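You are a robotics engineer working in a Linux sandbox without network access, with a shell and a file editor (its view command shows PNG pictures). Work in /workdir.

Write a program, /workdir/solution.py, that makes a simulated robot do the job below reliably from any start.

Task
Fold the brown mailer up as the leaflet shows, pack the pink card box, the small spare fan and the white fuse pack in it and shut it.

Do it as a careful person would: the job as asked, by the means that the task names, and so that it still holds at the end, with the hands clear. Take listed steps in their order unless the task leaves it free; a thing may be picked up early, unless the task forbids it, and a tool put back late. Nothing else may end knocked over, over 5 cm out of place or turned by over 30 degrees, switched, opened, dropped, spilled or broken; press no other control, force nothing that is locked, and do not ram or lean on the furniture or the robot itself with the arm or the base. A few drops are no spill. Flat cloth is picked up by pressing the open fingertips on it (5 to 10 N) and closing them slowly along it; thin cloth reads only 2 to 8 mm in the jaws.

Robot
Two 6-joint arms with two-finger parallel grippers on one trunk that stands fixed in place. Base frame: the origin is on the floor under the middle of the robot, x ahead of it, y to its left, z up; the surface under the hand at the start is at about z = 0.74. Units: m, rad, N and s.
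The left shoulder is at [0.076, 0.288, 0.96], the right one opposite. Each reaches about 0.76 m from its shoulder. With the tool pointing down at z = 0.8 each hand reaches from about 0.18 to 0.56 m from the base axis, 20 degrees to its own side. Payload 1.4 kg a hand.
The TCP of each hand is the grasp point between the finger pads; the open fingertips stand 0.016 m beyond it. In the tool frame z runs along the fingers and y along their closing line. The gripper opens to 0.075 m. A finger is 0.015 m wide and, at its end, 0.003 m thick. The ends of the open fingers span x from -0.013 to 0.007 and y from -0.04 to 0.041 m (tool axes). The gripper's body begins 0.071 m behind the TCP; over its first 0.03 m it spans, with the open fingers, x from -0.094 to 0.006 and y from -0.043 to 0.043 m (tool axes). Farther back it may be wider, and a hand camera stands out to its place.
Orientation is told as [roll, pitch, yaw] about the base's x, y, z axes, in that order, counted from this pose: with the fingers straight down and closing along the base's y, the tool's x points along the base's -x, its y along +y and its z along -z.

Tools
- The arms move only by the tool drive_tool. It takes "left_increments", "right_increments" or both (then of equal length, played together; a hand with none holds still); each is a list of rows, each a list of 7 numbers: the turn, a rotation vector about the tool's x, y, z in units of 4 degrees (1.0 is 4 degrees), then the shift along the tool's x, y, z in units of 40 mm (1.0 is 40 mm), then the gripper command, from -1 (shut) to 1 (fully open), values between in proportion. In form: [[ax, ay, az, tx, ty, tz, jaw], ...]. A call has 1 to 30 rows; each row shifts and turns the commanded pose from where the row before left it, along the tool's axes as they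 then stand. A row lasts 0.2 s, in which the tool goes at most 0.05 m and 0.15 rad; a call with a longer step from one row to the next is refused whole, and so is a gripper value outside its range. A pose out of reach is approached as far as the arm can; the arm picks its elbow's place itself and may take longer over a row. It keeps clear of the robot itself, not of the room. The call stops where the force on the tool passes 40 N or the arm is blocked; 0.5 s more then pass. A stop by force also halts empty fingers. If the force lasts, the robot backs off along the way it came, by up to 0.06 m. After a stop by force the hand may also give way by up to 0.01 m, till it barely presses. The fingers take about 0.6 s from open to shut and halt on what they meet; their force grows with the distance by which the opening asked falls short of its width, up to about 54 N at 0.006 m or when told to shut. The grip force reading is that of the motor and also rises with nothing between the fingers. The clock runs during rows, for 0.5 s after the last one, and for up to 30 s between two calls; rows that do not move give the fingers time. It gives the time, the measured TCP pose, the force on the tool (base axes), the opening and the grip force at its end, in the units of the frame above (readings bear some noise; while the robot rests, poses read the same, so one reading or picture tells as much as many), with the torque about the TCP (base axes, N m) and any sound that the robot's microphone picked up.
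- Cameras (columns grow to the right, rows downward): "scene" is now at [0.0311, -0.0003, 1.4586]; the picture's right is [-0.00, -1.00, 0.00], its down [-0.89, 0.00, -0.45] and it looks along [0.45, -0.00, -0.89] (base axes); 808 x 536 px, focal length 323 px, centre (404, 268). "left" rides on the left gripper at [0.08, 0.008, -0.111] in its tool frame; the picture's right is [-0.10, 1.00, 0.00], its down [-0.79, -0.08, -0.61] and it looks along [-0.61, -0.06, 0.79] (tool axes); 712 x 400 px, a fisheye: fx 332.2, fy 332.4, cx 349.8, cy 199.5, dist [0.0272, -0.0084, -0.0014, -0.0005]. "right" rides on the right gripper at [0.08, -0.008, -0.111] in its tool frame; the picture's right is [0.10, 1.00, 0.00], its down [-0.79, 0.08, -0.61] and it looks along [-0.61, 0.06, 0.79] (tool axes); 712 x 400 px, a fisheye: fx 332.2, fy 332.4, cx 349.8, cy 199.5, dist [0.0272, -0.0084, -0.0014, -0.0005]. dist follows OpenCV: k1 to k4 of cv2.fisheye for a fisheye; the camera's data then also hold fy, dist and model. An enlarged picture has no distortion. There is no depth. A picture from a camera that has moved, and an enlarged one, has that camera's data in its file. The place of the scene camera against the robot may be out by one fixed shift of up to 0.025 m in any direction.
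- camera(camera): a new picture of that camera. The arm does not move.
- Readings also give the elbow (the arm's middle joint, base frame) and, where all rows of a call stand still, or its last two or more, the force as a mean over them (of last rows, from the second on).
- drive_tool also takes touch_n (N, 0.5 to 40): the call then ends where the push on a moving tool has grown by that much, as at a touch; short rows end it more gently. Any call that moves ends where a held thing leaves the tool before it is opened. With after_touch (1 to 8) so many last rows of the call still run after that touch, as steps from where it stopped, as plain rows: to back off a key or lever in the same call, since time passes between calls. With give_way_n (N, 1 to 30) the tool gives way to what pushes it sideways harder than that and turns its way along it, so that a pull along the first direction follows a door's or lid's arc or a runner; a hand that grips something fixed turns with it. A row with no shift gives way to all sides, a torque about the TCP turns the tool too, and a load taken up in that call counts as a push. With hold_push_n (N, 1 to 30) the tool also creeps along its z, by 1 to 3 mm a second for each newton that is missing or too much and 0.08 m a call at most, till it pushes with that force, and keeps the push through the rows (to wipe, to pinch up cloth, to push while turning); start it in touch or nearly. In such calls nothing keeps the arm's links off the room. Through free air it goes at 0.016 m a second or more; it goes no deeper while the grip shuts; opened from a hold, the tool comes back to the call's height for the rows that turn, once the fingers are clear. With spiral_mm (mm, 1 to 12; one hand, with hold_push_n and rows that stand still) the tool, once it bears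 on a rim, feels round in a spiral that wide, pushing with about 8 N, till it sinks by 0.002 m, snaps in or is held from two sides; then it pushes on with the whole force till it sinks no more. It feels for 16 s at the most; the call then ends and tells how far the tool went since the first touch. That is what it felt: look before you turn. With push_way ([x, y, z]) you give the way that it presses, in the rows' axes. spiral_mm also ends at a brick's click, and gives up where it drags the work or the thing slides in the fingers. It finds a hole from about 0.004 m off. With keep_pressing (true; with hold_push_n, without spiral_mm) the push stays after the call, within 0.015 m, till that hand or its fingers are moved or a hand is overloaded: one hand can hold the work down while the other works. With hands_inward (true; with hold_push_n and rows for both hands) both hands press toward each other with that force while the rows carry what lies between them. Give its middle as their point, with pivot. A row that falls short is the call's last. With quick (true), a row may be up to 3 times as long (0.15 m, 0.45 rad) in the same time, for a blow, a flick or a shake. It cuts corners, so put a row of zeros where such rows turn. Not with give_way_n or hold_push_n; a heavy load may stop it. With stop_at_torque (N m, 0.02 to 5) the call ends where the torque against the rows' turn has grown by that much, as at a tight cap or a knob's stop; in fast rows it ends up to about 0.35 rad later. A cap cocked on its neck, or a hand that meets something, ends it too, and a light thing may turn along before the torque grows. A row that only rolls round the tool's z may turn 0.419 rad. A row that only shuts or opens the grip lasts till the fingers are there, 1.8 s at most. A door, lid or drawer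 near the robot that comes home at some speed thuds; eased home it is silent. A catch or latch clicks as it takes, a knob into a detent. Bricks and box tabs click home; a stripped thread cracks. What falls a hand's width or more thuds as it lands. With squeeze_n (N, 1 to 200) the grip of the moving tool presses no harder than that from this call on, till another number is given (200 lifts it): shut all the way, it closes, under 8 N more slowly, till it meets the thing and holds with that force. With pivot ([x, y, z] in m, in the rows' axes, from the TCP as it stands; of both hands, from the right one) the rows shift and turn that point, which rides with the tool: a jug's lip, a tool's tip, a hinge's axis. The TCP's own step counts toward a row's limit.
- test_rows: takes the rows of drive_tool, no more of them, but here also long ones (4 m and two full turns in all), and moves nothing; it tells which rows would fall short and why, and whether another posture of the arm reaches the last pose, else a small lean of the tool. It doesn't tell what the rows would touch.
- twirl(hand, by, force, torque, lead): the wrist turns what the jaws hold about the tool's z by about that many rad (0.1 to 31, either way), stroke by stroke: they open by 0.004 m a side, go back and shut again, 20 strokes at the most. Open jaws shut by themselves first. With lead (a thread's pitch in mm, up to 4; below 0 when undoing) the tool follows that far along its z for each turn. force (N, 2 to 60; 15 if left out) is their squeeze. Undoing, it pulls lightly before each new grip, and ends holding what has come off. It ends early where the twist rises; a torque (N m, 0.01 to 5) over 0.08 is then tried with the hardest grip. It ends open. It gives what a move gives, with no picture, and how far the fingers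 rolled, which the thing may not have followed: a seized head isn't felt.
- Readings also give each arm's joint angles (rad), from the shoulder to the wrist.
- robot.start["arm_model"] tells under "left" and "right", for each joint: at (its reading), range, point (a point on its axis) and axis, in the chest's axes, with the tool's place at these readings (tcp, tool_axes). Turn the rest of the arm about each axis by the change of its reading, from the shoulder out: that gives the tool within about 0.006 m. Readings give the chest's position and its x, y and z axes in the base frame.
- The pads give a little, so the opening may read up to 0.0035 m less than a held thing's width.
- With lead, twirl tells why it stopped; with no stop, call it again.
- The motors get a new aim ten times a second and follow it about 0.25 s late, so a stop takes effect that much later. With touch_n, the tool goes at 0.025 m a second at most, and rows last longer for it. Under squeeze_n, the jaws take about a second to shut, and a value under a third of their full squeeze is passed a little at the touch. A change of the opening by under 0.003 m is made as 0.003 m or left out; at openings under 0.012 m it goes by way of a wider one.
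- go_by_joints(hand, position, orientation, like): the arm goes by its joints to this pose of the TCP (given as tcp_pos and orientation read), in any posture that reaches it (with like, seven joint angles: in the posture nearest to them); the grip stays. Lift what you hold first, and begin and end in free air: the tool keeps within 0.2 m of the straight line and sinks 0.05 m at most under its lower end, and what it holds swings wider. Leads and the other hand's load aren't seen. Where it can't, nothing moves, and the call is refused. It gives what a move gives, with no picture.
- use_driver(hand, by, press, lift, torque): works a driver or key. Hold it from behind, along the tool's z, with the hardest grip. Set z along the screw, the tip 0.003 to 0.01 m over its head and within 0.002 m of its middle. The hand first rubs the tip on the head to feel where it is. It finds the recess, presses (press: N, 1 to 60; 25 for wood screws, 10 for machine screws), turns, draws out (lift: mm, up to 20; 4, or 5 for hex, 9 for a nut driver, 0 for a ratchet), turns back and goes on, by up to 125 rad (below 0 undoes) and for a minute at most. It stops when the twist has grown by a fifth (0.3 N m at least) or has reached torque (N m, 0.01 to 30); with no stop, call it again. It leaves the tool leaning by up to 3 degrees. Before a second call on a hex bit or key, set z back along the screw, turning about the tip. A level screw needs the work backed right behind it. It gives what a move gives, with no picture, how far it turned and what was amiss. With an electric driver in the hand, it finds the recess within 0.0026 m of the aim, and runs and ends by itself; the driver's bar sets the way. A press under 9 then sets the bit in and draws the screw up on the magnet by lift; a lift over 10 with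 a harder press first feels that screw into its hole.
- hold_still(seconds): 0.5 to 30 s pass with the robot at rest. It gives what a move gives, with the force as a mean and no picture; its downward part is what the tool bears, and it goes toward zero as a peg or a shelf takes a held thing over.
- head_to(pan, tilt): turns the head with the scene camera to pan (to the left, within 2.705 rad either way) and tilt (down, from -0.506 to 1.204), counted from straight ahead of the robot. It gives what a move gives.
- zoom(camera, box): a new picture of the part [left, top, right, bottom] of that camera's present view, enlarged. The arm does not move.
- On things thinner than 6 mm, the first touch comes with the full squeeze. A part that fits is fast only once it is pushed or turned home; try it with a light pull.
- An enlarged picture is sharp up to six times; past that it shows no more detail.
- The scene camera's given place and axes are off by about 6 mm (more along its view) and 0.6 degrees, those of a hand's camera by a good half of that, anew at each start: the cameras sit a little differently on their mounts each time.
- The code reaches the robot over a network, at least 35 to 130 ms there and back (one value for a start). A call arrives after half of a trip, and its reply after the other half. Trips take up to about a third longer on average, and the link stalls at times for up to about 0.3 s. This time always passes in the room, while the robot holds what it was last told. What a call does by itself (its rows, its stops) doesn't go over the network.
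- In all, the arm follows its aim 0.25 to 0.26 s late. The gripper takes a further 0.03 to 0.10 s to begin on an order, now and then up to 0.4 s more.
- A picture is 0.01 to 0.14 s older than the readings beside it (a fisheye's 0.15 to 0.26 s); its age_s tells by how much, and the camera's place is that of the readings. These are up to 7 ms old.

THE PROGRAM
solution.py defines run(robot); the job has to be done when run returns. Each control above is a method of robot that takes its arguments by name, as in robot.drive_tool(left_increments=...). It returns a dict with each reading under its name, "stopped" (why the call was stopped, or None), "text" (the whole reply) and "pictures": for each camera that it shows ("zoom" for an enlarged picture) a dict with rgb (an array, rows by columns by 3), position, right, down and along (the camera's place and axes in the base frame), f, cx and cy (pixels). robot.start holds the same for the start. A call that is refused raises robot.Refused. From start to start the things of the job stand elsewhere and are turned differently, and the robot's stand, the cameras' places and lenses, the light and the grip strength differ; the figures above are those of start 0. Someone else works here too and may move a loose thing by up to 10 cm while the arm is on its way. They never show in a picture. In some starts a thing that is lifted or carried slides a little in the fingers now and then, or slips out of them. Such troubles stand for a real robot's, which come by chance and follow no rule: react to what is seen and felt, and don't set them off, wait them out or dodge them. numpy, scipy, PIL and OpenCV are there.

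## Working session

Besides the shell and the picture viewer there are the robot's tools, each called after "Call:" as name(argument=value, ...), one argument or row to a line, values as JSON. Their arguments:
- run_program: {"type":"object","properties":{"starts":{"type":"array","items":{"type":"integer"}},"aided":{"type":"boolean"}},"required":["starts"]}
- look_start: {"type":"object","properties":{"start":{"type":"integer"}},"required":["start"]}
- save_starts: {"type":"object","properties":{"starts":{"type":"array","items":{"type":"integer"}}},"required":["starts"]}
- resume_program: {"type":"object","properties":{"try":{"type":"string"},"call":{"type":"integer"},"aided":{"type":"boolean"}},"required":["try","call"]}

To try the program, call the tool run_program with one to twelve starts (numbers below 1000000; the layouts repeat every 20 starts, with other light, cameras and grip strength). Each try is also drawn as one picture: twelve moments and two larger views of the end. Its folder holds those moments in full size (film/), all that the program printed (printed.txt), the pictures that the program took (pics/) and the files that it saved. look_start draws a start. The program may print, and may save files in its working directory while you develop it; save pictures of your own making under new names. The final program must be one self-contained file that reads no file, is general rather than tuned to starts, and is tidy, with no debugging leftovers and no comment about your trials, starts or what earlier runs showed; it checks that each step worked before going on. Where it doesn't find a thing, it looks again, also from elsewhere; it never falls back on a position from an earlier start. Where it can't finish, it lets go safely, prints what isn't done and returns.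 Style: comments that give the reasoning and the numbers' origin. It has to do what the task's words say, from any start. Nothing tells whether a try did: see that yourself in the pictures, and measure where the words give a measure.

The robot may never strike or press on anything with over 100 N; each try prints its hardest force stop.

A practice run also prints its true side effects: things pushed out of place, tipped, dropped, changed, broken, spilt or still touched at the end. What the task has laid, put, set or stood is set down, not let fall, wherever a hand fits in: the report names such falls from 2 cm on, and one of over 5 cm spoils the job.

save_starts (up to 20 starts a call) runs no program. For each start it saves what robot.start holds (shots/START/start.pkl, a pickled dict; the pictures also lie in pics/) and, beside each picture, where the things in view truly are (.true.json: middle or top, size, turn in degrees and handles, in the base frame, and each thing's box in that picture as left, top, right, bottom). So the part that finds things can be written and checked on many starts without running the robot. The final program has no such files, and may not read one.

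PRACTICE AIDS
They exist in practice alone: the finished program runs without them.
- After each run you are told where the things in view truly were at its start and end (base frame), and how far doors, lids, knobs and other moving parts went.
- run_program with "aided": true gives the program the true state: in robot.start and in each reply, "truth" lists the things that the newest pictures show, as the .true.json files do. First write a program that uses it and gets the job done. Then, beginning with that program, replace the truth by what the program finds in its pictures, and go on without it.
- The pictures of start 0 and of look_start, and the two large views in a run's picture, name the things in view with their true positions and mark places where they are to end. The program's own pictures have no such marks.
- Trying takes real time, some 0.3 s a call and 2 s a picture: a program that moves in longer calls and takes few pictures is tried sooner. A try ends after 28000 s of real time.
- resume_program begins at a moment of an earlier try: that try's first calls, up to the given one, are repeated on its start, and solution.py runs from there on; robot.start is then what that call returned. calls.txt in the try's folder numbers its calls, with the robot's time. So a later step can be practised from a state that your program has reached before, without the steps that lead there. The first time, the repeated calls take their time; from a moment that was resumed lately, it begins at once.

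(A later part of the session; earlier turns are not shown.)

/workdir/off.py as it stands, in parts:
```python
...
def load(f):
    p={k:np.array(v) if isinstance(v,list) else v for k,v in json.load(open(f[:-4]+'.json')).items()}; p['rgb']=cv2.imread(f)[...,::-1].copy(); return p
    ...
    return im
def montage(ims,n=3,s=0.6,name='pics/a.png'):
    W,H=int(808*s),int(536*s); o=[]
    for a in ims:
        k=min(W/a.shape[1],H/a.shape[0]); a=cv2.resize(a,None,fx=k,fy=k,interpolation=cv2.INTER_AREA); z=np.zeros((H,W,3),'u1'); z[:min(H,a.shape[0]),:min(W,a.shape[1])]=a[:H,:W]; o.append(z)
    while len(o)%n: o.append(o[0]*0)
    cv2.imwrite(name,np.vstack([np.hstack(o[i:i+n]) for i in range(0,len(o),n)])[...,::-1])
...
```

View /workdir/runs/101_start1002/film.png

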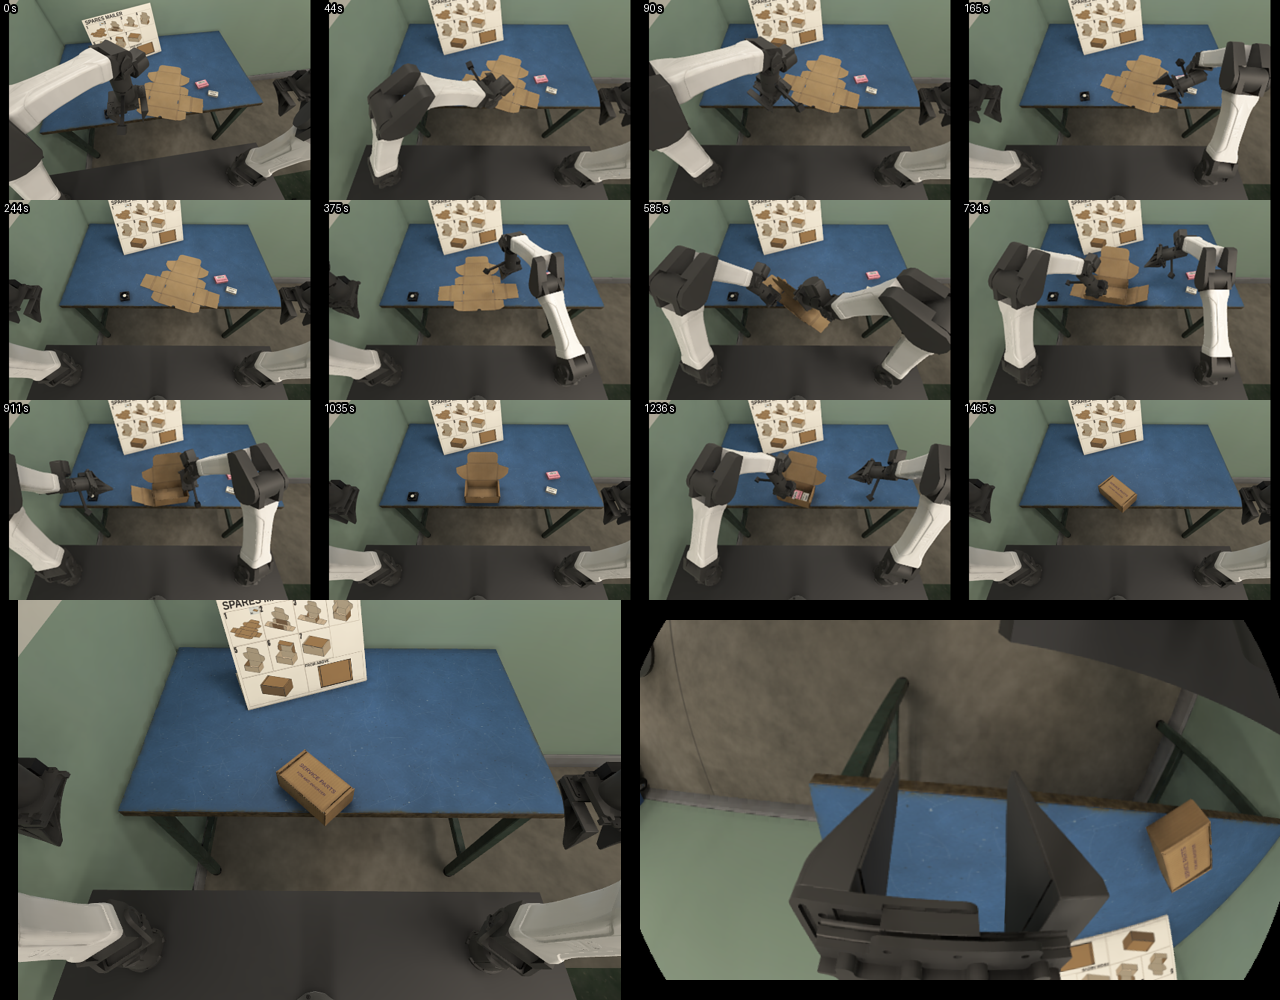

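```bash
cd /workdir; cat > endv.py <<'E'
import sys,glob,json,cv2,numpy as np
runs=sorted(glob.glob(f'runs/{sys.argv[1]}_*')); T=[]
for r in runs:
    Z=sorted(glob.glob(r+'/pics/*_zoom.png'),key=lambda f:int(f.split('/')[-1].split('_')[0]))
    # the last small close-up of the tray's contents, and the last picture
    F=[json.load(open(z[:-4]+'.json'))['f'] for z in Z]
    def pink(z):
        a=cv2.imread(z).astype(float); B,G,R=cv2.split(a); return (((2*G-R-B)/(R+2*G+B+20)<-0.06)&(R>B)).mean()
    c=max([i for i in range(len(Z)-30,len(Z)) if F[i]>1.25*np.median(F[-30:])],default=len(Z)-12)
    row=[]
    for z in (Z[c],Z[-1]):
        a=cv2.imread(z); h,w=a.shape[:2]; a=a[:,max(0,(w-h*5//4)//2):][:,:h*5//4]; a=cv2.resize(a,(300,240),interpolation=cv2.INTER_AREA); row.append(a)
    t=np.hstack(row); cv2.putText(t,r.split('start')[1],(4,18),0,0.6,(0,255,255),2); T.append(t)
while len(T)%3: T.append(T[0]*0)
cv2.imwrite('pics/a.png',np.vstack([np.hstack(T[i:i+3]) for i in range(0,len(T),3)]))
E
python3 endv.py 101
```

```text
(no output)
```

View /workdir/pics/a.png

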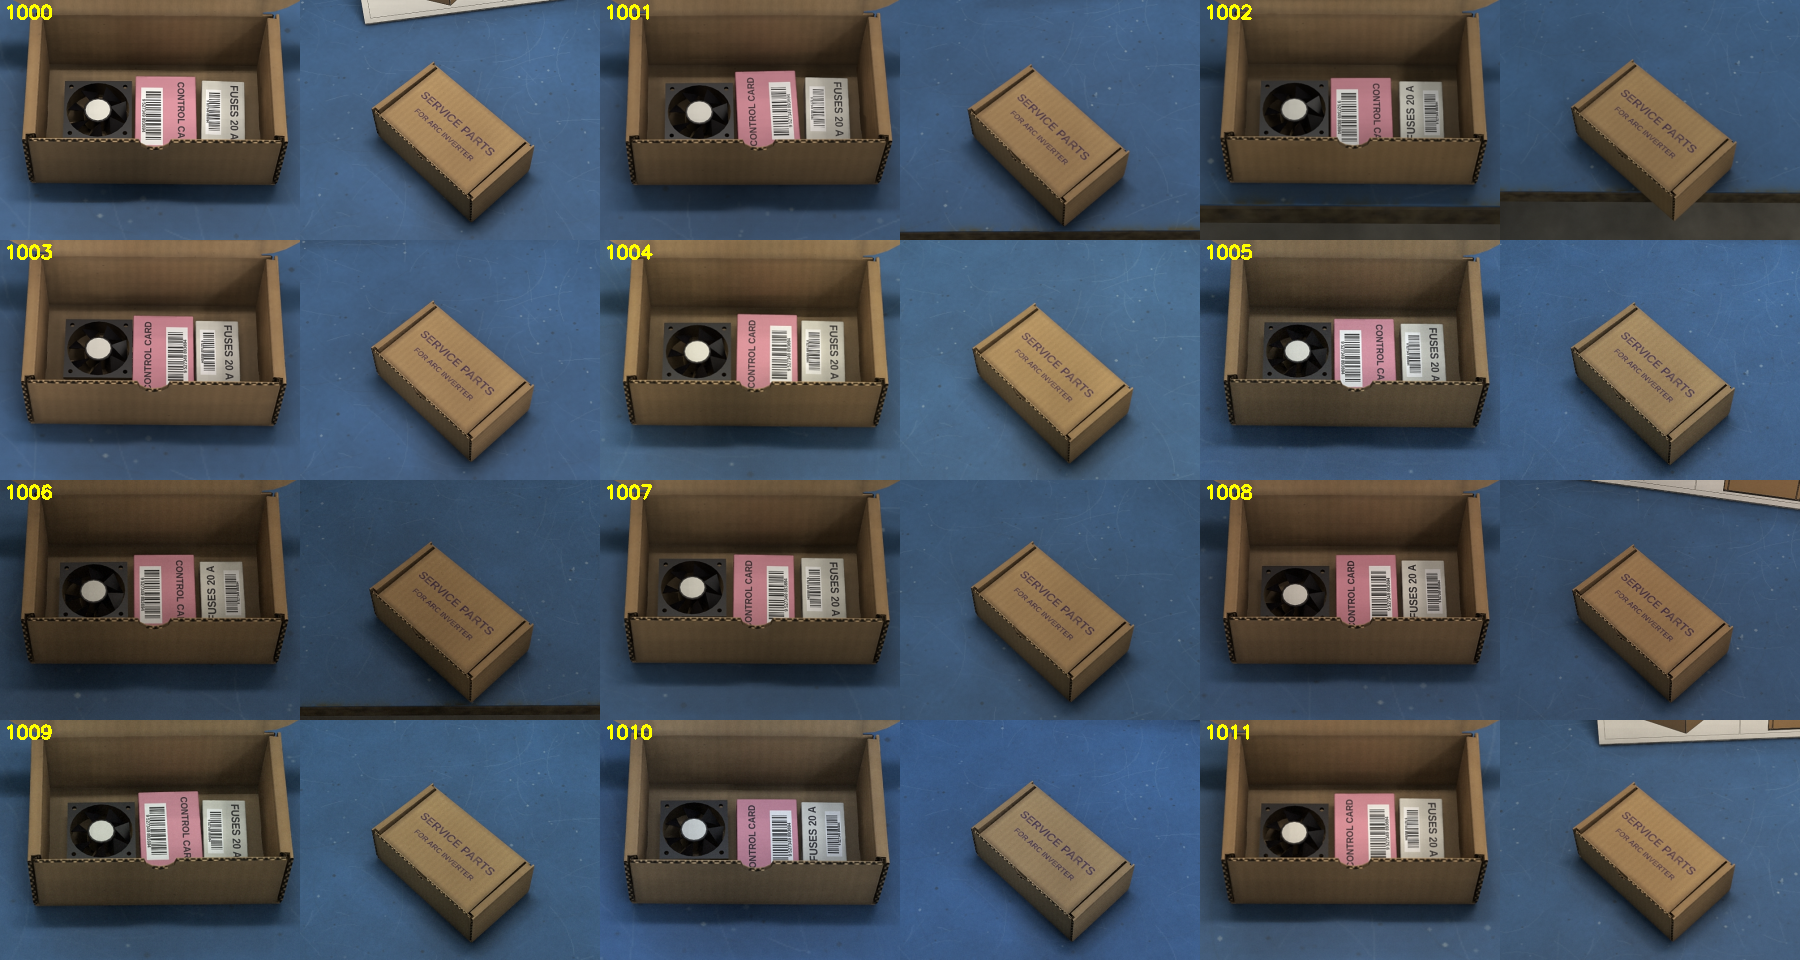

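Call:
run_program(
  starts=[1012,1013,1014,1015,1016,1017,1018,1019,1021,1035,1032,1026],
  aided=false,
)

```text
start 1012: the program ran to its end; ended at 1467 s after 534 calls; force stops 0; side effects: none; picture: runs/102_start1012/film.png
truly, at the start (base frame, m): brown mailer middle [0.495, -0.156, 0.741], turned 31.0 degrees; pink card box middle [0.505, -0.424, 0.748], turned 88.0 degrees; brown mailer inside top [0.493, -0.153, 0.743], turned 31.0 degrees; small spare fan middle [0.351, 0.165, 0.748], turned -77.0 degrees; white fuse pack middle [0.404, -0.495, 0.748], turned 62.0 degrees; brown mailer left lid wing middle [0.324, -0.068, 0.741], turned to 0.0 degrees (shut 90.0, open 0.0); brown mailer tuck flap middle [0.369, 0.051, 0.741], turned to -0.0 degrees (shut 90.0, open 0.0); brown mailer lid middle [0.41, -0.016, 0.741], turned to -0.0 degrees (shut 90.0, open 0.0); brown mailer left back ear middle [0.361, -0.142, 0.741], turned to 0.0 degrees (shut 90.0, open 0.0); brown mailer back wall middle [0.452, -0.085, 0.741], turned to -0.0 degrees (shut 90.0, open 0.0); brown mailer right lid wing middle [0.495, 0.036, 0.741], turned to 0.0 degrees (shut 90.0, open 0.0); brown mailer left outer wall middle [0.392, -0.218, 0.741], turned to -0.0 degrees (shut 90.0, open 0.0); brown mailer left wall top middle [0.363, -0.237, 0.741], turned to -0.0 degrees (shut 90.0, open 0.0); brown mailer left inner wall middle [0.334, -0.254, 0.741], turned to -0.0 degrees (shut 90.0, open 0.0); brown mailer right back ear middle [0.545, -0.031, 0.741], turned to 0.0 degrees (shut 90.0, open 0.0); brown mailer left front ear middle [0.445, -0.282, 0.741], turned to -0.0 degrees (shut 90.0, open 0.0)
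truly, at the end (base frame, m): small spare fan middle [0.486, 0.041, 0.751], turned 45.0 degrees
truly, parts that move: brown mailer left lid wing turns from 90 (shut) to 0 (open) degrees: 0 at the start, 0 to 145.5 on the way, 89.1 at the end; brown mailer tuck flap turns from 90 (shut) to 0 (open) degrees: -0 at the start, -0 to 123.8 on the way, 88.1 at the end; brown mailer lid turns from 90 (shut) to 0 (open) degrees: -0 at the start, -53.5 to 91.5 on the way, 91.5 at the end; brown mailer left back ear turns from 90 (shut) to 0 (open) degrees: 0 at the start, -47.3 to 146.1 on the way, 89.5 at the end; brown mailer back wall turns from 90 (shut) to 0 (open) degrees: -0 at the start, -0 to 146.7 on the way, 91.2 at the end; brown mailer right lid wing turns from 90 (shut) to 0 (open) degrees: 0 at the start, -0.2 to 148.1 on the way, 89.1 at the end; brown mailer left outer wall turns from 90 (shut) to 0 (open) degrees: -0 at the start, -0 to 90.4 on the way, 89.6 at the end; brown mailer left wall top turns from 90 (shut) to 0 (open) degrees: -0 at the start, -0 to 99.4 on the way, 80.8 at the end

start 1013: the program ran to its end; ended at 1397 s after 520 calls; force stops 0; side effects: none; picture: runs/102_start1013/film.png
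truly, at the start (base frame, m): brown mailer middle [0.462, 0.12, 0.741], turned -54.0 degrees; pink card box middle [0.534, -0.304, 0.748], turned -148.0 degrees; brown mailer inside top [0.465, 0.123, 0.743], turned -54.0 degrees; small spare fan middle [0.424, 0.35, 0.748], turned 7.0 degrees; white fuse pack middle [0.563, -0.18, 0.748], turned 31.0 degrees; brown mailer left front ear middle [0.333, 0.16, 0.741], turned to -0.0 degrees (shut 90.0, open 0.0); brown mailer right front ear middle [0.459, -0.014, 0.741], turned to -0.0 degrees (shut 90.0, open 0.0); brown mailer left wall top middle [0.371, 0.246, 0.741], turned to -0.0 degrees (shut 90.0, open 0.0); brown mailer left outer wall middle [0.391, 0.218, 0.741], turned to -0.0 degrees (shut 90.0, open 0.0); brown mailer left inner wall middle [0.351, 0.273, 0.741], turned to -0.0 degrees (shut 90.0, open 0.0); brown mailer front wall middle [0.395, 0.072, 0.741], turned to 0.0 degrees (shut 90.0, open 0.0); brown mailer left back ear middle [0.465, 0.255, 0.741], turned to 0.0 degrees (shut 90.0, open 0.0); brown mailer right outer wall middle [0.532, 0.023, 0.741], turned to -0.0 degrees (shut 90.0, open 0.0); brown mailer right wall top middle [0.553, -0.005, 0.741], turned to -0.0 degrees (shut 90.0, open 0.0); brown mailer right inner wall middle [0.573, -0.032, 0.741], turned to -0.0 degrees (shut 90.0, open 0.0); brown mailer back wall middle [0.529, 0.169, 0.741], turned to -0.0 degrees (shut 90.0, open 0.0)
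truly, at the end (base frame, m): brown mailer middle [0.451, 0.007, 0.741], turned -136.0 degrees; small spare fan middle [0.481, 0.035, 0.751], turned 134.0 degrees
truly, parts that move: brown mailer left front ear turns from 90 (shut) to 0 (open) degrees: -0 at the start, -6.2 to 157.7 on the way, 89.5 at the end; brown mailer right front ear turns from 90 (shut) to 0 (open) degrees: -0 at the start, -6.2 to 153.4 on the way, 89.5 at the end; brown mailer left wall top turns from 90 (shut) to 0 (open) degrees: -0 at the start, -0 to 99.1 on the way, 83.3 at the end; brown mailer left outer wall turns from 90 (shut) to 0 (open) degrees: -0 at the start, -0 to 90.4 on the way, 89.6 at the end; brown mailer left inner wall turns from 90 (shut) to 0 (open) degrees: -0 at the start, -0 to 111.6 on the way, 97.2 at the end; brown mailer front wall turns from 90 (shut) to 0 (open) degrees: 0 at the start, 0 to 137.9 on the way, 89.2 at the end; brown mailer left back ear turns from 90 (shut) to 0 (open) degrees: 0 at the start, -59.7 to 139.6 on the way, 89.4 at the end; brown mailer right outer wall turns from 90 (shut) to 0 (open) degrees: -0 at the start, -0 to 90.4 on the way, 89.6 at the end

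start 1014: the program ran to its end; ended at 1350 s after 496 calls; force stops 0; side effects: none; picture: runs/102_start1014/film.png
truly, at the start (base frame, m): brown mailer middle [0.473, 0.036, 0.741], turned -71.0 degrees; pink card box middle [0.447, -0.193, 0.748], turned -81.0 degrees; brown mailer inside top [0.477, 0.037, 0.743], turned -71.0 degrees; small spare fan middle [0.485, 0.354, 0.748], turned 115.0 degrees; white fuse pack middle [0.53, -0.262, 0.748], turned -170.0 degrees; brown mailer left front ear middle [0.361, 0.11, 0.741], turned to -0.0 degrees (shut 90.0, open 0.0); brown mailer left wall top middle [0.422, 0.182, 0.741], turned to -0.0 degrees (shut 90.0, open 0.0); brown mailer left inner wall middle [0.41, 0.214, 0.741], turned to -0.0 degrees (shut 90.0, open 0.0); brown mailer left outer wall middle [0.433, 0.149, 0.741], turned to -0.0 degrees (shut 90.0, open 0.0); brown mailer front wall middle [0.395, 0.008, 0.741], turned to 0.0 degrees (shut 90.0, open 0.0); brown mailer left back ear middle [0.514, 0.165, 0.741], turned to 0.0 degrees (shut 90.0, open 0.0); brown mailer back wall middle [0.552, 0.064, 0.741], turned to -0.0 degrees (shut 90.0, open 0.0); brown mailer right front ear middle [0.432, -0.093, 0.741], turned to -0.0 degrees (shut 90.0, open 0.0); brown mailer left lid wing middle [0.595, 0.185, 0.741], turned to 0.0 degrees (shut 90.0, open 0.0); brown mailer right outer wall middle [0.513, -0.077, 0.741], turned to -0.0 degrees (shut 90.0, open 0.0); brown mailer lid middle [0.628, 0.091, 0.741], turned to -0.0 degrees (shut 90.0, open 0.0)
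truly, at the end (base frame, m): small spare fan middle [0.481, 0.044, 0.751], turned -134.0 degrees
truly, parts that move: brown mailer left front ear turns from 90 (shut) to 0 (open) degrees: -0 at the start, -6.4 to 154.1 on the way, 89.5 at the end; brown mailer left wall top turns from 90 (shut) to 0 (open) degrees: -0 at the start, -0 to 99.3 on the way, 80.9 at the end; brown mailer left inner wall turns from 90 (shut) to 0 (open) degrees: -0 at the start, -0 to 110.7 on the way, 98.5 at the end; brown mailer left outer wall turns from 90 (shut) to 0 (open) degrees: -0 at the start, -0 to 90.4 on the way, 89.6 at the end; brown mailer front wall turns from 90 (shut) to 0 (open) degrees: 0 at the start, 0 to 138 on the way, 89.2 at the end; brown mailer left back ear turns from 90 (shut) to 0 (open) degrees: 0 at the start, -18.8 to 153.2 on the way, 89.4 at the end; brown mailer back wall turns from 90 (shut) to 0 (open) degrees: -0 at the start, -0 to 141.4 on the way, 91.2 at the end; brown mailer right front ear turns from 90 (shut) to 0 (open) degrees: -0 at the start, -6.4 to 165 on the way, 89.5 at the end

start 1015: the program ran to its end; ended at 1566 s after 568 calls; force stops 0; side effects: none; picture: runs/102_start1015/film.png
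truly, at the start (base frame, m): brown mailer middle [0.503, -0.023, 0.741], turned 105.0 degrees; pink card box middle [0.444, -0.353, 0.748], turned -113.0 degrees; brown mailer inside top [0.5, -0.024, 0.743], turned 105.0 degrees; small spare fan middle [0.427, 0.279, 0.748], turned 68.0 degrees; white fuse pack middle [0.409, -0.243, 0.748], turned -173.0 degrees; brown mailer right lid wing middle [0.319, 0.03, 0.741], turned to 0.0 degrees (shut 90.0, open 0.0); brown mailer right back ear middle [0.396, 0.059, 0.741], turned to 0.0 degrees (shut 90.0, open 0.0); brown mailer left lid wing middle [0.371, -0.163, 0.741], turned to 0.0 degrees (shut 90.0, open 0.0); brown mailer left back ear middle [0.453, -0.148, 0.741], turned to 0.0 degrees (shut 90.0, open 0.0); brown mailer right wall top middle [0.463, 0.126, 0.741], turned to -0.0 degrees (shut 90.0, open 0.0); brown mailer right outer wall middle [0.472, 0.093, 0.741], turned to -0.0 degrees (shut 90.0, open 0.0); brown mailer right inner wall middle [0.454, 0.159, 0.741], turned to -0.0 degrees (shut 90.0, open 0.0); brown mailer lid middle [0.345, -0.067, 0.741], turned to -0.0 degrees (shut 90.0, open 0.0); brown mailer back wall middle [0.423, -0.045, 0.741], turned to -0.0 degrees (shut 90.0, open 0.0); brown mailer tuck flap middle [0.27, -0.087, 0.741], turned to -0.0 degrees (shut 90.0, open 0.0); brown mailer left inner wall middle [0.553, -0.205, 0.741], turned to -0.0 degrees (shut 90.0, open 0.0)
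truly, at the end (base frame, m): small spare fan middle [0.487, 0.034, 0.751], turned 134.0 degrees
truly, parts that move: brown mailer right lid wing turns from 90 (shut) to 0 (open) degrees: 0 at the start, -0.2 to 148 on the way, 89.1 at the end; brown mailer right back ear turns from 90 (shut) to 0 (open) degrees: 0 at the start, -37.1 to 144.7 on the way, 89.4 at the end; brown mailer left lid wing turns from 90 (shut) to 0 (open) degrees: 0 at the start, 0 to 147.8 on the way, 89.1 at the end; brown mailer left back ear turns from 90 (shut) to 0 (open) degrees: 0 at the start, -37.1 to 148.9 on the way, 89.4 at the end; brown mailer right wall top turns from 90 (shut) to 0 (open) degrees: -0 at the start, -0 to 98 on the way, 81 at the end; brown mailer right outer wall turns from 90 (shut) to 0 (open) degrees: -0 at the start, -0.2 to 90.4 on the way, 89.6 at the end; brown mailer right inner wall turns from 90 (shut) to 0 (open) degrees: -0 at the start, -0 to 110.6 on the way, 98.3 at the end; brown mailer lid turns from 90 (shut) to 0 (open) degrees: -0 at the start, -49.9 to 91.5 on the way, 91.5 at the end

start 1016: the program ran to its end; ended at 1329 s after 488 calls; force stops 1, the hardest at 40 N; side effects: none; picture: runs/102_start1016/film.png
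truly, at the start (base frame, m): brown mailer middle [0.477, 0.015, 0.741], turned -111.0 degrees; pink card box middle [0.579, -0.493, 0.748], turned -32.0 degrees; brown mailer inside top [0.481, 0.014, 0.743], turned -111.0 degrees; small spare fan middle [0.49, 0.289, 0.748], turned -99.0 degrees; white fuse pack middle [0.424, -0.379, 0.748], turned -107.0 degrees; brown mailer right inner wall middle [0.408, -0.16, 0.741], turned to -0.0 degrees (shut 90.0, open 0.0); brown mailer right wall top middle [0.42, -0.129, 0.741], turned to -0.0 degrees (shut 90.0, open 0.0); brown mailer right front ear middle [0.362, -0.055, 0.741], turned to -0.0 degrees (shut 90.0, open 0.0); brown mailer right outer wall middle [0.433, -0.096, 0.741], turned to -0.0 degrees (shut 90.0, open 0.0); brown mailer right back ear middle [0.513, -0.115, 0.741], turned to 0.0 degrees (shut 90.0, open 0.0); brown mailer front wall middle [0.4, 0.046, 0.741], turned to 0.0 degrees (shut 90.0, open 0.0); brown mailer right lid wing middle [0.593, -0.138, 0.741], turned to 0.0 degrees (shut 90.0, open 0.0); brown mailer left front ear middle [0.44, 0.145, 0.741], turned to -0.0 degrees (shut 90.0, open 0.0); brown mailer back wall middle [0.554, -0.015, 0.741], turned to -0.0 degrees (shut 90.0, open 0.0); brown mailer left inner wall middle [0.546, 0.191, 0.741], turned to -0.0 degrees (shut 90.0, open 0.0); brown mailer left wall top middle [0.534, 0.159, 0.741], turned to -0.0 degrees (shut 90.0, open 0.0)
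truly, at the end (base frame, m): brown mailer middle [0.464, 0.017, 0.741], turned -134.0 degrees; small spare fan middle [0.491, 0.049, 0.751], turned -45.0 degrees; white fuse pack middle [0.427, -0.018, 0.751], turned -46.0 degrees
truly, parts that move: brown mailer right inner wall turns from 90 (shut) to 0 (open) degrees: -0 at the start, -0 to 110.3 on the way, 99.6 at the end; brown mailer right wall top turns from 90 (shut) to 0 (open) degrees: -0 at the start, -0 to 96.9 on the way, 79.6 at the end; brown mailer right front ear turns from 90 (shut) to 0 (open) degrees: -0 at the start, -5.9 to 153.9 on the way, 89.5 at the end; brown mailer right outer wall turns from 90 (shut) to 0 (open) degrees: -0 at the start, -0 to 90.4 on the way, 89.6 at the end; brown mailer right back ear turns from 90 (shut) to 0 (open) degrees: 0 at the start, -27.8 to 145.4 on the way, 89.5 at the end; brown mailer front wall turns from 90 (shut) to 0 (open) degrees: 0 at the start, 0 to 137.8 on the way, 89.2 at the end; brown mailer right lid wing turns from 90 (shut) to 0 (open) degrees: 0 at the start, 0 to 153 on the way, 89.4 at the end; brown mailer left front ear turns from 90 (shut) to 0 (open) degrees: -0 at the start, -5.9 to 157.8 on the way, 89.5 at the end

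start 1017: the program ran to its end; ended at 1465 s after 529 calls; force stops 0; side effects: none; picture: runs/102_start1017/film.png
truly, at the start (base frame, m): brown mailer middle [0.467, 0.0, 0.741], turned -180.0 degrees; pink card box middle [0.389, -0.376, 0.748], turned -175.0 degrees; brown mailer inside top [0.467, -0.004, 0.743], turned -180.0 degrees; small spare fan middle [0.363, 0.191, 0.748], turned 70.0 degrees; white fuse pack middle [0.623, -0.276, 0.748], turned -121.0 degrees; brown mailer right lid wing middle [0.368, -0.164, 0.741], turned to 0.0 degrees (shut 90.0, open 0.0); brown mailer right inner wall middle [0.278, 0.0, 0.741], turned to -0.0 degrees (shut 90.0, open 0.0); brown mailer right wall top middle [0.312, 0.0, 0.741], turned to -0.0 degrees (shut 90.0, open 0.0); brown mailer right outer wall middle [0.347, 0.0, 0.741], turned to -0.0 degrees (shut 90.0, open 0.0); brown mailer right front ear middle [0.359, 0.082, 0.741], turned to -0.0 degrees (shut 90.0, open 0.0); brown mailer tuck flap middle [0.468, -0.242, 0.741], turned to -0.0 degrees (shut 90.0, open 0.0); brown mailer lid middle [0.468, -0.164, 0.741], turned to -0.0 degrees (shut 90.0, open 0.0); brown mailer right back ear middle [0.36, -0.082, 0.741], turned to 0.0 degrees (shut 90.0, open 0.0); brown mailer back wall middle [0.467, -0.083, 0.741], turned to -0.0 degrees (shut 90.0, open 0.0); brown mailer front wall middle [0.467, 0.083, 0.741], turned to 0.0 degrees (shut 90.0, open 0.0); brown mailer left lid wing middle [0.568, -0.163, 0.741], turned to 0.0 degrees (shut 90.0, open 0.0)
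truly, at the end (base frame, m): brown mailer middle [0.448, 0.009, 0.741], turned -134.0 degrees; small spare fan middle [0.473, 0.04, 0.751], turned 137.0 degrees
truly, parts that move: brown mailer right lid wing turns from 90 (shut) to 0 (open) degrees: 0 at the start, 0 to 148.3 on the way, 89.1 at the end; brown mailer right inner wall turns from 90 (shut) to 0 (open) degrees: -0 at the start, -0 to 110.3 on the way, 97.8 at the end; brown mailer right wall top turns from 90 (shut) to 0 (open) degrees: -0 at the start, -0 to 99.3 on the way, 81.5 at the end; brown mailer right outer wall turns from 90 (shut) to 0 (open) degrees: -0 at the start, -0 to 90.4 on the way, 89.6 at the end; brown mailer right front ear turns from 90 (shut) to 0 (open) degrees: -0 at the start, -9.8 to 153.7 on the way, 89.5 at the end; brown mailer tuck flap turns from 90 (shut) to 0 (open) degrees: -0 at the start, -0 to 124.4 on the way, 88.1 at the end; brown mailer lid turns from 90 (shut) to 0 (open) degrees: -0 at the start, -54.7 to 91.5 on the way, 91.5 at the end; brown mailer right back ear turns from 90 (shut) to 0 (open) degrees: 0 at the start, -54.2 to 146.7 on the way, 89.4 at the end

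start 1018: the program ran to its end; ended at 1410 s after 504 calls; force stops 0; side effects: none; picture: runs/102_start1018/film.png
truly, at the start (base frame, m): brown mailer middle [0.443, -0.079, 0.741], turned -79.0 degrees; pink card box middle [0.512, -0.384, 0.748], turned 74.0 degrees; brown mailer inside top [0.447, -0.078, 0.743], turned -79.0 degrees; small spare fan middle [0.504, 0.238, 0.748], turned 119.0 degrees; white fuse pack middle [0.614, -0.256, 0.748], turned 56.0 degrees; brown mailer left front ear middle [0.343, 0.012, 0.741], turned to -0.0 degrees (shut 90.0, open 0.0); brown mailer left wall top middle [0.415, 0.073, 0.741], turned to -0.0 degrees (shut 90.0, open 0.0); brown mailer left inner wall middle [0.409, 0.106, 0.741], turned to -0.0 degrees (shut 90.0, open 0.0); brown mailer left outer wall middle [0.421, 0.039, 0.741], turned to -0.0 degrees (shut 90.0, open 0.0); brown mailer front wall middle [0.362, -0.094, 0.741], turned to 0.0 degrees (shut 90.0, open 0.0); brown mailer left back ear middle [0.504, 0.042, 0.741], turned to 0.0 degrees (shut 90.0, open 0.0); brown mailer right front ear middle [0.383, -0.2, 0.741], turned to -0.0 degrees (shut 90.0, open 0.0); brown mailer back wall middle [0.525, -0.064, 0.741], turned to -0.0 degrees (shut 90.0, open 0.0); brown mailer right outer wall middle [0.465, -0.197, 0.741], turned to -0.0 degrees (shut 90.0, open 0.0); brown mailer left lid wing middle [0.587, 0.049, 0.741], turned to 0.0 degrees (shut 90.0, open 0.0); brown mailer right wall top middle [0.472, -0.231, 0.741], turned to -0.0 degrees (shut 90.0, open 0.0)
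truly, at the end (base frame, m): brown mailer middle [0.458, 0.005, 0.741], turned -135.0 degrees; small spare fan middle [0.491, 0.035, 0.751], turned -135.0 degrees
truly, parts that move: brown mailer left front ear turns from 90 (shut) to 0 (open) degrees: -0 at the start, -6 to 148.2 on the way, 89.5 at the end; brown mailer left wall top turns from 90 (shut) to 0 (open) degrees: -0 at the start, -0 to 99.3 on the way, 80.6 at the end; brown mailer left inner wall turns from 90 (shut) to 0 (open) degrees: -0 at the start, -0 to 111.1 on the way, 98.7 at the end; brown mailer left outer wall turns from 90 (shut) to 0 (open) degrees: -0 at the start, -0 to 90.4 on the way, 89.6 at the end; brown mailer front wall turns from 90 (shut) to 0 (open) degrees: 0 at the start, 0 to 137.8 on the way, 89.2 at the end; brown mailer left back ear turns from 90 (shut) to 0 (open) degrees: 0 at the start, -46.2 to 147.7 on the way, 89.5 at the end; brown mailer right front ear turns from 90 (shut) to 0 (open) degrees: -0 at the start, -6 to 155.6 on the way, 89.5 at the end; brown mailer back wall turns from 90 (shut) to 0 (open) degrees: -0 at the start, -0 to 142.6 on the way, 91.2 at the end

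start 1019: the program ran to its end; ended at 1405 s after 505 calls; force stops 0; side effects: none; picture: runs/102_start1019/film.png
truly, at the start (base frame, m): brown mailer middle [0.425, 0.045, 0.741], turned -94.0 degrees; pink card box middle [0.346, -0.231, 0.748], turned 136.0 degrees; brown mailer inside top [0.429, 0.045, 0.743], turned -94.0 degrees; small spare fan middle [0.514, 0.412, 0.748], turned -67.0 degrees; white fuse pack middle [0.506, -0.248, 0.748], turned 169.0 degrees; brown mailer left front ear middle [0.35, 0.158, 0.741], turned to -0.0 degrees (shut 90.0, open 0.0); brown mailer front wall middle [0.342, 0.05, 0.741], turned to 0.0 degrees (shut 90.0, open 0.0); brown mailer left outer wall middle [0.433, 0.165, 0.741], turned to -0.0 degrees (shut 90.0, open 0.0); brown mailer left wall top middle [0.435, 0.199, 0.741], turned to -0.0 degrees (shut 90.0, open 0.0); brown mailer right front ear middle [0.337, -0.057, 0.741], turned to -0.0 degrees (shut 90.0, open 0.0); brown mailer left inner wall middle [0.437, 0.233, 0.741], turned to -0.0 degrees (shut 90.0, open 0.0); brown mailer left back ear middle [0.513, 0.147, 0.741], turned to 0.0 degrees (shut 90.0, open 0.0); brown mailer back wall middle [0.508, 0.04, 0.741], turned to -0.0 degrees (shut 90.0, open 0.0); brown mailer right outer wall middle [0.417, -0.075, 0.741], turned to -0.0 degrees (shut 90.0, open 0.0); brown mailer right wall top middle [0.415, -0.11, 0.741], turned to -0.0 degrees (shut 90.0, open 0.0); brown mailer right back ear middle [0.499, -0.068, 0.741], turned to 0.0 degrees (shut 90.0, open 0.0)
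truly, at the end (base frame, m): brown mailer middle [0.452, 0.006, 0.741], turned -135.0 degrees; small spare fan middle [0.483, 0.037, 0.751], turned 45.0 degrees; brown mailer right wall top middle [0.392, -0.054, 0.805], turned to 80.4 degrees (shut 90.0, open 0.0)
truly, parts that move: brown mailer left front ear turns from 90 (shut) to 0 (open) degrees: -0 at the start, -7.3 to 153.6 on the way, 89.5 at the end; brown mailer front wall turns from 90 (shut) to 0 (open) degrees: 0 at the start, 0 to 138.5 on the way, 89.2 at the end; brown mailer left outer wall turns from 90 (shut) to 0 (open) degrees: -0 at the start, -0 to 90.4 on the way, 89.6 at the end; brown mailer left wall top turns from 90 (shut) to 0 (open) degrees: -0 at the start, -0 to 99.4 on the way, 80.4 at the end; brown mailer right front ear turns from 90 (shut) to 0 (open) degrees: -0 at the start, -7.3 to 157 on the way, 89.5 at the end; brown mailer left inner wall turns from 90 (shut) to 0 (open) degrees: -0 at the start, -0 to 111.3 on the way, 98.8 at the end; brown mailer left back ear turns from 90 (shut) to 0 (open) degrees: 0 at the start, -41.8 to 149.3 on the way, 89.4 at the end; brown mailer back wall turns from 90 (shut) to 0 (open) degrees: -0 at the start, -0 to 146.3 on the way, 91.2 at the end

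start 1021: the program ran to its end; ended at 1582 s after 560 calls; force stops 0; side effects: none; picture: runs/102_start1021/film.png
truly, at the start (base frame, m): brown mailer middle [0.552, -0.088, 0.741], turned 70.0 degrees; pink card box middle [0.397, -0.379, 0.748], turned -32.0 degrees; brown mailer inside top [0.548, -0.087, 0.743], turned 70.0 degrees; small spare fan middle [0.401, 0.22, 0.748], turned -72.0 degrees; brown mailer tuck flap middle [0.324, -0.007, 0.741], turned to -0.0 degrees (shut 90.0, open 0.0); brown mailer left back ear middle [0.439, -0.162, 0.741], turned to 0.0 degrees (shut 90.0, open 0.0); brown mailer left lid wing middle [0.364, -0.127, 0.741], turned to 0.0 degrees (shut 90.0, open 0.0); brown mailer left inner wall middle [0.489, -0.266, 0.741], turned to -0.0 degrees (shut 90.0, open 0.0); brown mailer left wall top middle [0.501, -0.234, 0.741], turned to -0.0 degrees (shut 90.0, open 0.0); brown mailer lid middle [0.397, -0.033, 0.741], turned to -0.0 degrees (shut 90.0, open 0.0); brown mailer left outer wall middle [0.512, -0.201, 0.741], turned to -0.0 degrees (shut 90.0, open 0.0); brown mailer right lid wing middle [0.431, 0.061, 0.741], turned to 0.0 degrees (shut 90.0, open 0.0); brown mailer back wall middle [0.474, -0.06, 0.741], turned to -0.0 degrees (shut 90.0, open 0.0); brown mailer left front ear middle [0.593, -0.216, 0.741], turned to -0.0 degrees (shut 90.0, open 0.0); brown mailer right back ear middle [0.511, 0.041, 0.741], turned to 0.0 degrees (shut 90.0, open 0.0); brown mailer front wall middle [0.63, -0.115, 0.741], turned to 0.0 degrees (shut 90.0, open 0.0)
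truly, at the end (base frame, m): brown mailer middle [0.449, 0.003, 0.741], turned -136.0 degrees; small spare fan middle [0.478, 0.034, 0.751], turned 44.0 degrees
truly, parts that move: brown mailer tuck flap turns from 90 (shut) to 0 (open) degrees: -0 at the start, -0 to 123.8 on the way, 88.1 at the end; brown mailer left back ear turns from 90 (shut) to 0 (open) degrees: 0 at the start, -56.2 to 142.3 on the way, 89.4 at the end; brown mailer left lid wing turns from 90 (shut) to 0 (open) degrees: 0 at the start, 0 to 148.1 on the way, 89.1 at the end; brown mailer left inner wall turns from 90 (shut) to 0 (open) degrees: -0 at the start, -1.3 to 112.5 on the way, 98.5 at the end; brown mailer left wall top turns from 90 (shut) to 0 (open) degrees: -0 at the start, -1.1 to 99.1 on the way, 80.8 at the end; brown mailer lid turns from 90 (shut) to 0 (open) degrees: -0 at the start, -56.2 to 91.5 on the way, 91.4 at the end; brown mailer left outer wall turns from 90 (shut) to 0 (open) degrees: -0 at the start, -0 to 90.4 on the way, 89.6 at the end; brown mailer right lid wing turns from 90 (shut) to 0 (open) degrees: 0 at the start, -0.1 to 147.5 on the way, 89.1 at the end

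start 1035: the program ran to its end; ended at 1665 s after 596 calls; force stops 0; side effects: none; picture: runs/102_start1035/film.png
truly, at the start (base frame, m): brown mailer middle [0.503, -0.023, 0.741], turned 105.0 degrees; pink card box middle [0.444, -0.353, 0.748], turned -113.0 degrees; brown mailer inside top [0.5, -0.024, 0.743], turned 105.0 degrees; small spare fan middle [0.427, 0.279, 0.748], turned 68.0 degrees; white fuse pack middle [0.409, -0.243, 0.748], turned -173.0 degrees; brown mailer right lid wing middle [0.319, 0.03, 0.741], turned to 0.0 degrees (shut 90.0, open 0.0); brown mailer right back ear middle [0.396, 0.059, 0.741], turned to 0.0 degrees (shut 90.0, open 0.0); brown mailer right inner wall middle [0.454, 0.159, 0.741], turned to -0.0 degrees (shut 90.0, open 0.0); brown mailer right wall top middle [0.463, 0.126, 0.741], turned to -0.0 degrees (shut 90.0, open 0.0); brown mailer right outer wall middle [0.472, 0.093, 0.741], turned to -0.0 degrees (shut 90.0, open 0.0); brown mailer left lid wing middle [0.371, -0.163, 0.741], turned to 0.0 degrees (shut 90.0, open 0.0); brown mailer lid middle [0.345, -0.067, 0.741], turned to -0.0 degrees (shut 90.0, open 0.0); brown mailer back wall middle [0.423, -0.045, 0.741], turned to -0.0 degrees (shut 90.0, open 0.0); brown mailer tuck flap middle [0.27, -0.087, 0.741], turned to -0.0 degrees (shut 90.0, open 0.0); brown mailer left back ear middle [0.453, -0.148, 0.741], turned to 0.0 degrees (shut 90.0, open 0.0); brown mailer right front ear middle [0.554, 0.102, 0.741], turned to -0.0 degrees (shut 90.0, open 0.0)
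truly, at the end (base frame, m): small spare fan middle [0.487, 0.045, 0.751], turned 136.0 degrees
truly, parts that move: brown mailer right lid wing turns from 90 (shut) to 0 (open) degrees: 0 at the start, 0 to 148.9 on the way, 89.1 at the end; brown mailer right back ear turns from 90 (shut) to 0 (open) degrees: 0 at the start, -49.8 to 149.2 on the way, 89.4 at the end; brown mailer right inner wall turns from 90 (shut) to 0 (open) degrees: -0 at the start, -0 to 110.1 on the way, 98.2 at the end; brown mailer right wall top turns from 90 (shut) to 0 (open) degrees: -0 at the start, -0 to 99.2 on the way, 81 at the end; brown mailer right outer wall turns from 90 (shut) to 0 (open) degrees: -0 at the start, -0.2 to 90.4 on the way, 89.6 at the end; brown mailer left lid wing turns from 90 (shut) to 0 (open) degrees: 0 at the start, 0 to 149 on the way, 89.1 at the end; brown mailer lid turns from 90 (shut) to 0 (open) degrees: -0 at the start, -53.6 to 91.5 on the way, 91.5 at the end; brown mailer back wall turns from 90 (shut) to 0 (open) degrees: -0 at the start, -0.2 to 146.7 on the way, 91.2 at the end

start 1032: the program ran to its end; ended at 1614 s after 585 calls; force stops 0; side effects: none; picture: runs/102_start1032/film.png
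truly, at the start (base frame, m): brown mailer middle [0.495, -0.156, 0.741], turned 31.0 degrees; pink card box middle [0.505, -0.424, 0.748], turned 88.0 degrees; brown mailer inside top [0.493, -0.153, 0.743], turned 31.0 degrees; small spare fan middle [0.351, 0.165, 0.748], turned -77.0 degrees; white fuse pack middle [0.404, -0.495, 0.748], turned 62.0 degrees; brown mailer left inner wall middle [0.334, -0.254, 0.741], turned to -0.0 degrees (shut 90.0, open 0.0); brown mailer left lid wing middle [0.324, -0.068, 0.741], turned to 0.0 degrees (shut 90.0, open 0.0); brown mailer left wall top middle [0.363, -0.237, 0.741], turned to -0.0 degrees (shut 90.0, open 0.0); brown mailer left outer wall middle [0.392, -0.218, 0.741], turned to -0.0 degrees (shut 90.0, open 0.0); brown mailer left front ear middle [0.445, -0.282, 0.741], turned to -0.0 degrees (shut 90.0, open 0.0); brown mailer tuck flap middle [0.369, 0.051, 0.741], turned to -0.0 degrees (shut 90.0, open 0.0); brown mailer lid middle [0.41, -0.016, 0.741], turned to -0.0 degrees (shut 90.0, open 0.0); brown mailer left back ear middle [0.361, -0.142, 0.741], turned to 0.0 degrees (shut 90.0, open 0.0); brown mailer back wall middle [0.452, -0.085, 0.741], turned to -0.0 degrees (shut 90.0, open 0.0); brown mailer front wall middle [0.538, -0.227, 0.741], turned to 0.0 degrees (shut 90.0, open 0.0); brown mailer right lid wing middle [0.495, 0.036, 0.741], turned to 0.0 degrees (shut 90.0, open 0.0)
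truly, at the end (base frame, m): brown mailer middle [0.45, 0.01, 0.741], turned -135.0 degrees; small spare fan middle [0.479, 0.041, 0.751], turned 45.0 degrees
truly, parts that move: brown mailer left inner wall turns from 90 (shut) to 0 (open) degrees: -0 at the start, -0 to 112.1 on the way, 98.6 at the end; brown mailer left lid wing turns from 90 (shut) to 0 (open) degrees: 0 at the start, 0 to 147.2 on the way, 89.1 at the end; brown mailer left wall top turns from 90 (shut) to 0 (open) degrees: -0 at the start, -0 to 99.3 on the way, 80.6 at the end; brown mailer left outer wall turns from 90 (shut) to 0 (open) degrees: -0 at the start, -0 to 90.4 on the way, 89.6 at the end; brown mailer left front ear turns from 90 (shut) to 0 (open) degrees: -0 at the start, -7 to 154.5 on the way, 89.5 at the end; brown mailer tuck flap turns from 90 (shut) to 0 (open) degrees: -0 at the start, -0 to 123.9 on the way, 88.1 at the end; brown mailer lid turns from 90 (shut) to 0 (open) degrees: -0 at the start, -50.1 to 91.5 on the way, 91.5 at the end; brown mailer left back ear turns from 90 (shut) to 0 (open) degrees: 0 at the start, -37.1 to 140 on the way, 89.5 at the end

start 1026: the program ran to its end; ended at 1418 s after 508 calls; force stops 0; side effects: none; picture: runs/102_start1026/film.png
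truly, at the start (base frame, m): brown mailer middle [0.467, -0.125, 0.741], turned -107.0 degrees; pink card box middle [0.669, -0.423, 0.748], turned 92.0 degrees; brown mailer inside top [0.471, -0.126, 0.743], turned -107.0 degrees; small spare fan middle [0.424, 0.159, 0.748], turned -3.0 degrees; white fuse pack middle [0.498, -0.367, 0.748], turned -152.0 degrees; brown mailer left front ear middle [0.42, 0.002, 0.741], turned to -0.0 degrees (shut 90.0, open 0.0); brown mailer front wall middle [0.388, -0.101, 0.741], turned to 0.0 degrees (shut 90.0, open 0.0); brown mailer right inner wall middle [0.412, -0.305, 0.741], turned to -0.0 degrees (shut 90.0, open 0.0); brown mailer right front ear middle [0.357, -0.204, 0.741], turned to -0.0 degrees (shut 90.0, open 0.0); brown mailer right wall top middle [0.422, -0.273, 0.741], turned to -0.0 degrees (shut 90.0, open 0.0); brown mailer right outer wall middle [0.432, -0.24, 0.741], turned to -0.0 degrees (shut 90.0, open 0.0); brown mailer left outer wall middle [0.502, -0.01, 0.741], turned to -0.0 degrees (shut 90.0, open 0.0); brown mailer left wall top middle [0.512, 0.023, 0.741], turned to -0.0 degrees (shut 90.0, open 0.0); brown mailer left inner wall middle [0.522, 0.056, 0.741], turned to -0.0 degrees (shut 90.0, open 0.0); brown mailer right back ear middle [0.514, -0.251, 0.741], turned to 0.0 degrees (shut 90.0, open 0.0); brown mailer left back ear middle [0.576, -0.046, 0.741], turned to 0.0 degrees (shut 90.0, open 0.0)
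truly, at the end (base frame, m): brown mailer middle [0.45, 0.015, 0.741], turned -136.0 degrees; small spare fan middle [0.478, 0.045, 0.751], turned 136.0 degrees; brown mailer front wall middle [0.413, 0.052, 0.773], turned to 89.2 degrees (shut 90.0, open 0.0)
truly, parts that move: brown mailer left front ear turns from 90 (shut) to 0 (open) degrees: -0 at the start, -5.8 to 155.6 on the way, 89.5 at the end; brown mailer front wall turns from 90 (shut) to 0 (open) degrees: 0 at the start, 0 to 137.7 on the way, 89.2 at the end; brown mailer right inner wall turns from 90 (shut) to 0 (open) degrees: -0 at the start, -0 to 111.5 on the way, 98.9 at the end; brown mailer right front ear turns from 90 (shut) to 0 (open) degrees: -0 at the start, -5.8 to 159.9 on the way, 89.5 at the end; brown mailer right wall top turns from 90 (shut) to 0 (open) degrees: -0 at the start, -0 to 95.8 on the way, 80.3 at the end; brown mailer right outer wall turns from 90 (shut) to 0 (open) degrees: -0 at the start, -0.1 to 90.4 on the way, 89.6 at the end; brown mailer left outer wall turns from 90 (shut) to 0 (open) degrees: -0 at the start, -0 to 90.4 on the way, 89.6 at the end; brown mailer left wall top turns from 90 (shut) to 0 (open) degrees: -0 at the start, -0 to 99.2 on the way, 80.5 at the end
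```

```bash
cd /workdir; for r in runs/102_*; do echo "$r: [$(cat $r/printed.txt | head -3)]"; done; python3 endv.py 102; grep -n -i -e stop -e refus runs/102_start1016/calls.txt | head; awk '{print $NF}' runs/102_start1016/calls.txt | sort | uniq -c
```

```text
runs/102_start1012: []
runs/102_start1013: []
runs/102_start1014: []
runs/102_start1015: []
runs/102_start1016: []
runs/102_start1017: []
runs/102_start1018: []
runs/102_start1019: []
runs/102_start1021: []
runs/102_start1026: []
runs/102_start1032: []
runs/102_start1035: []
     46 camera
    320 drive_tool
      1 head_to
     48 hold_still
     73 zoom
```

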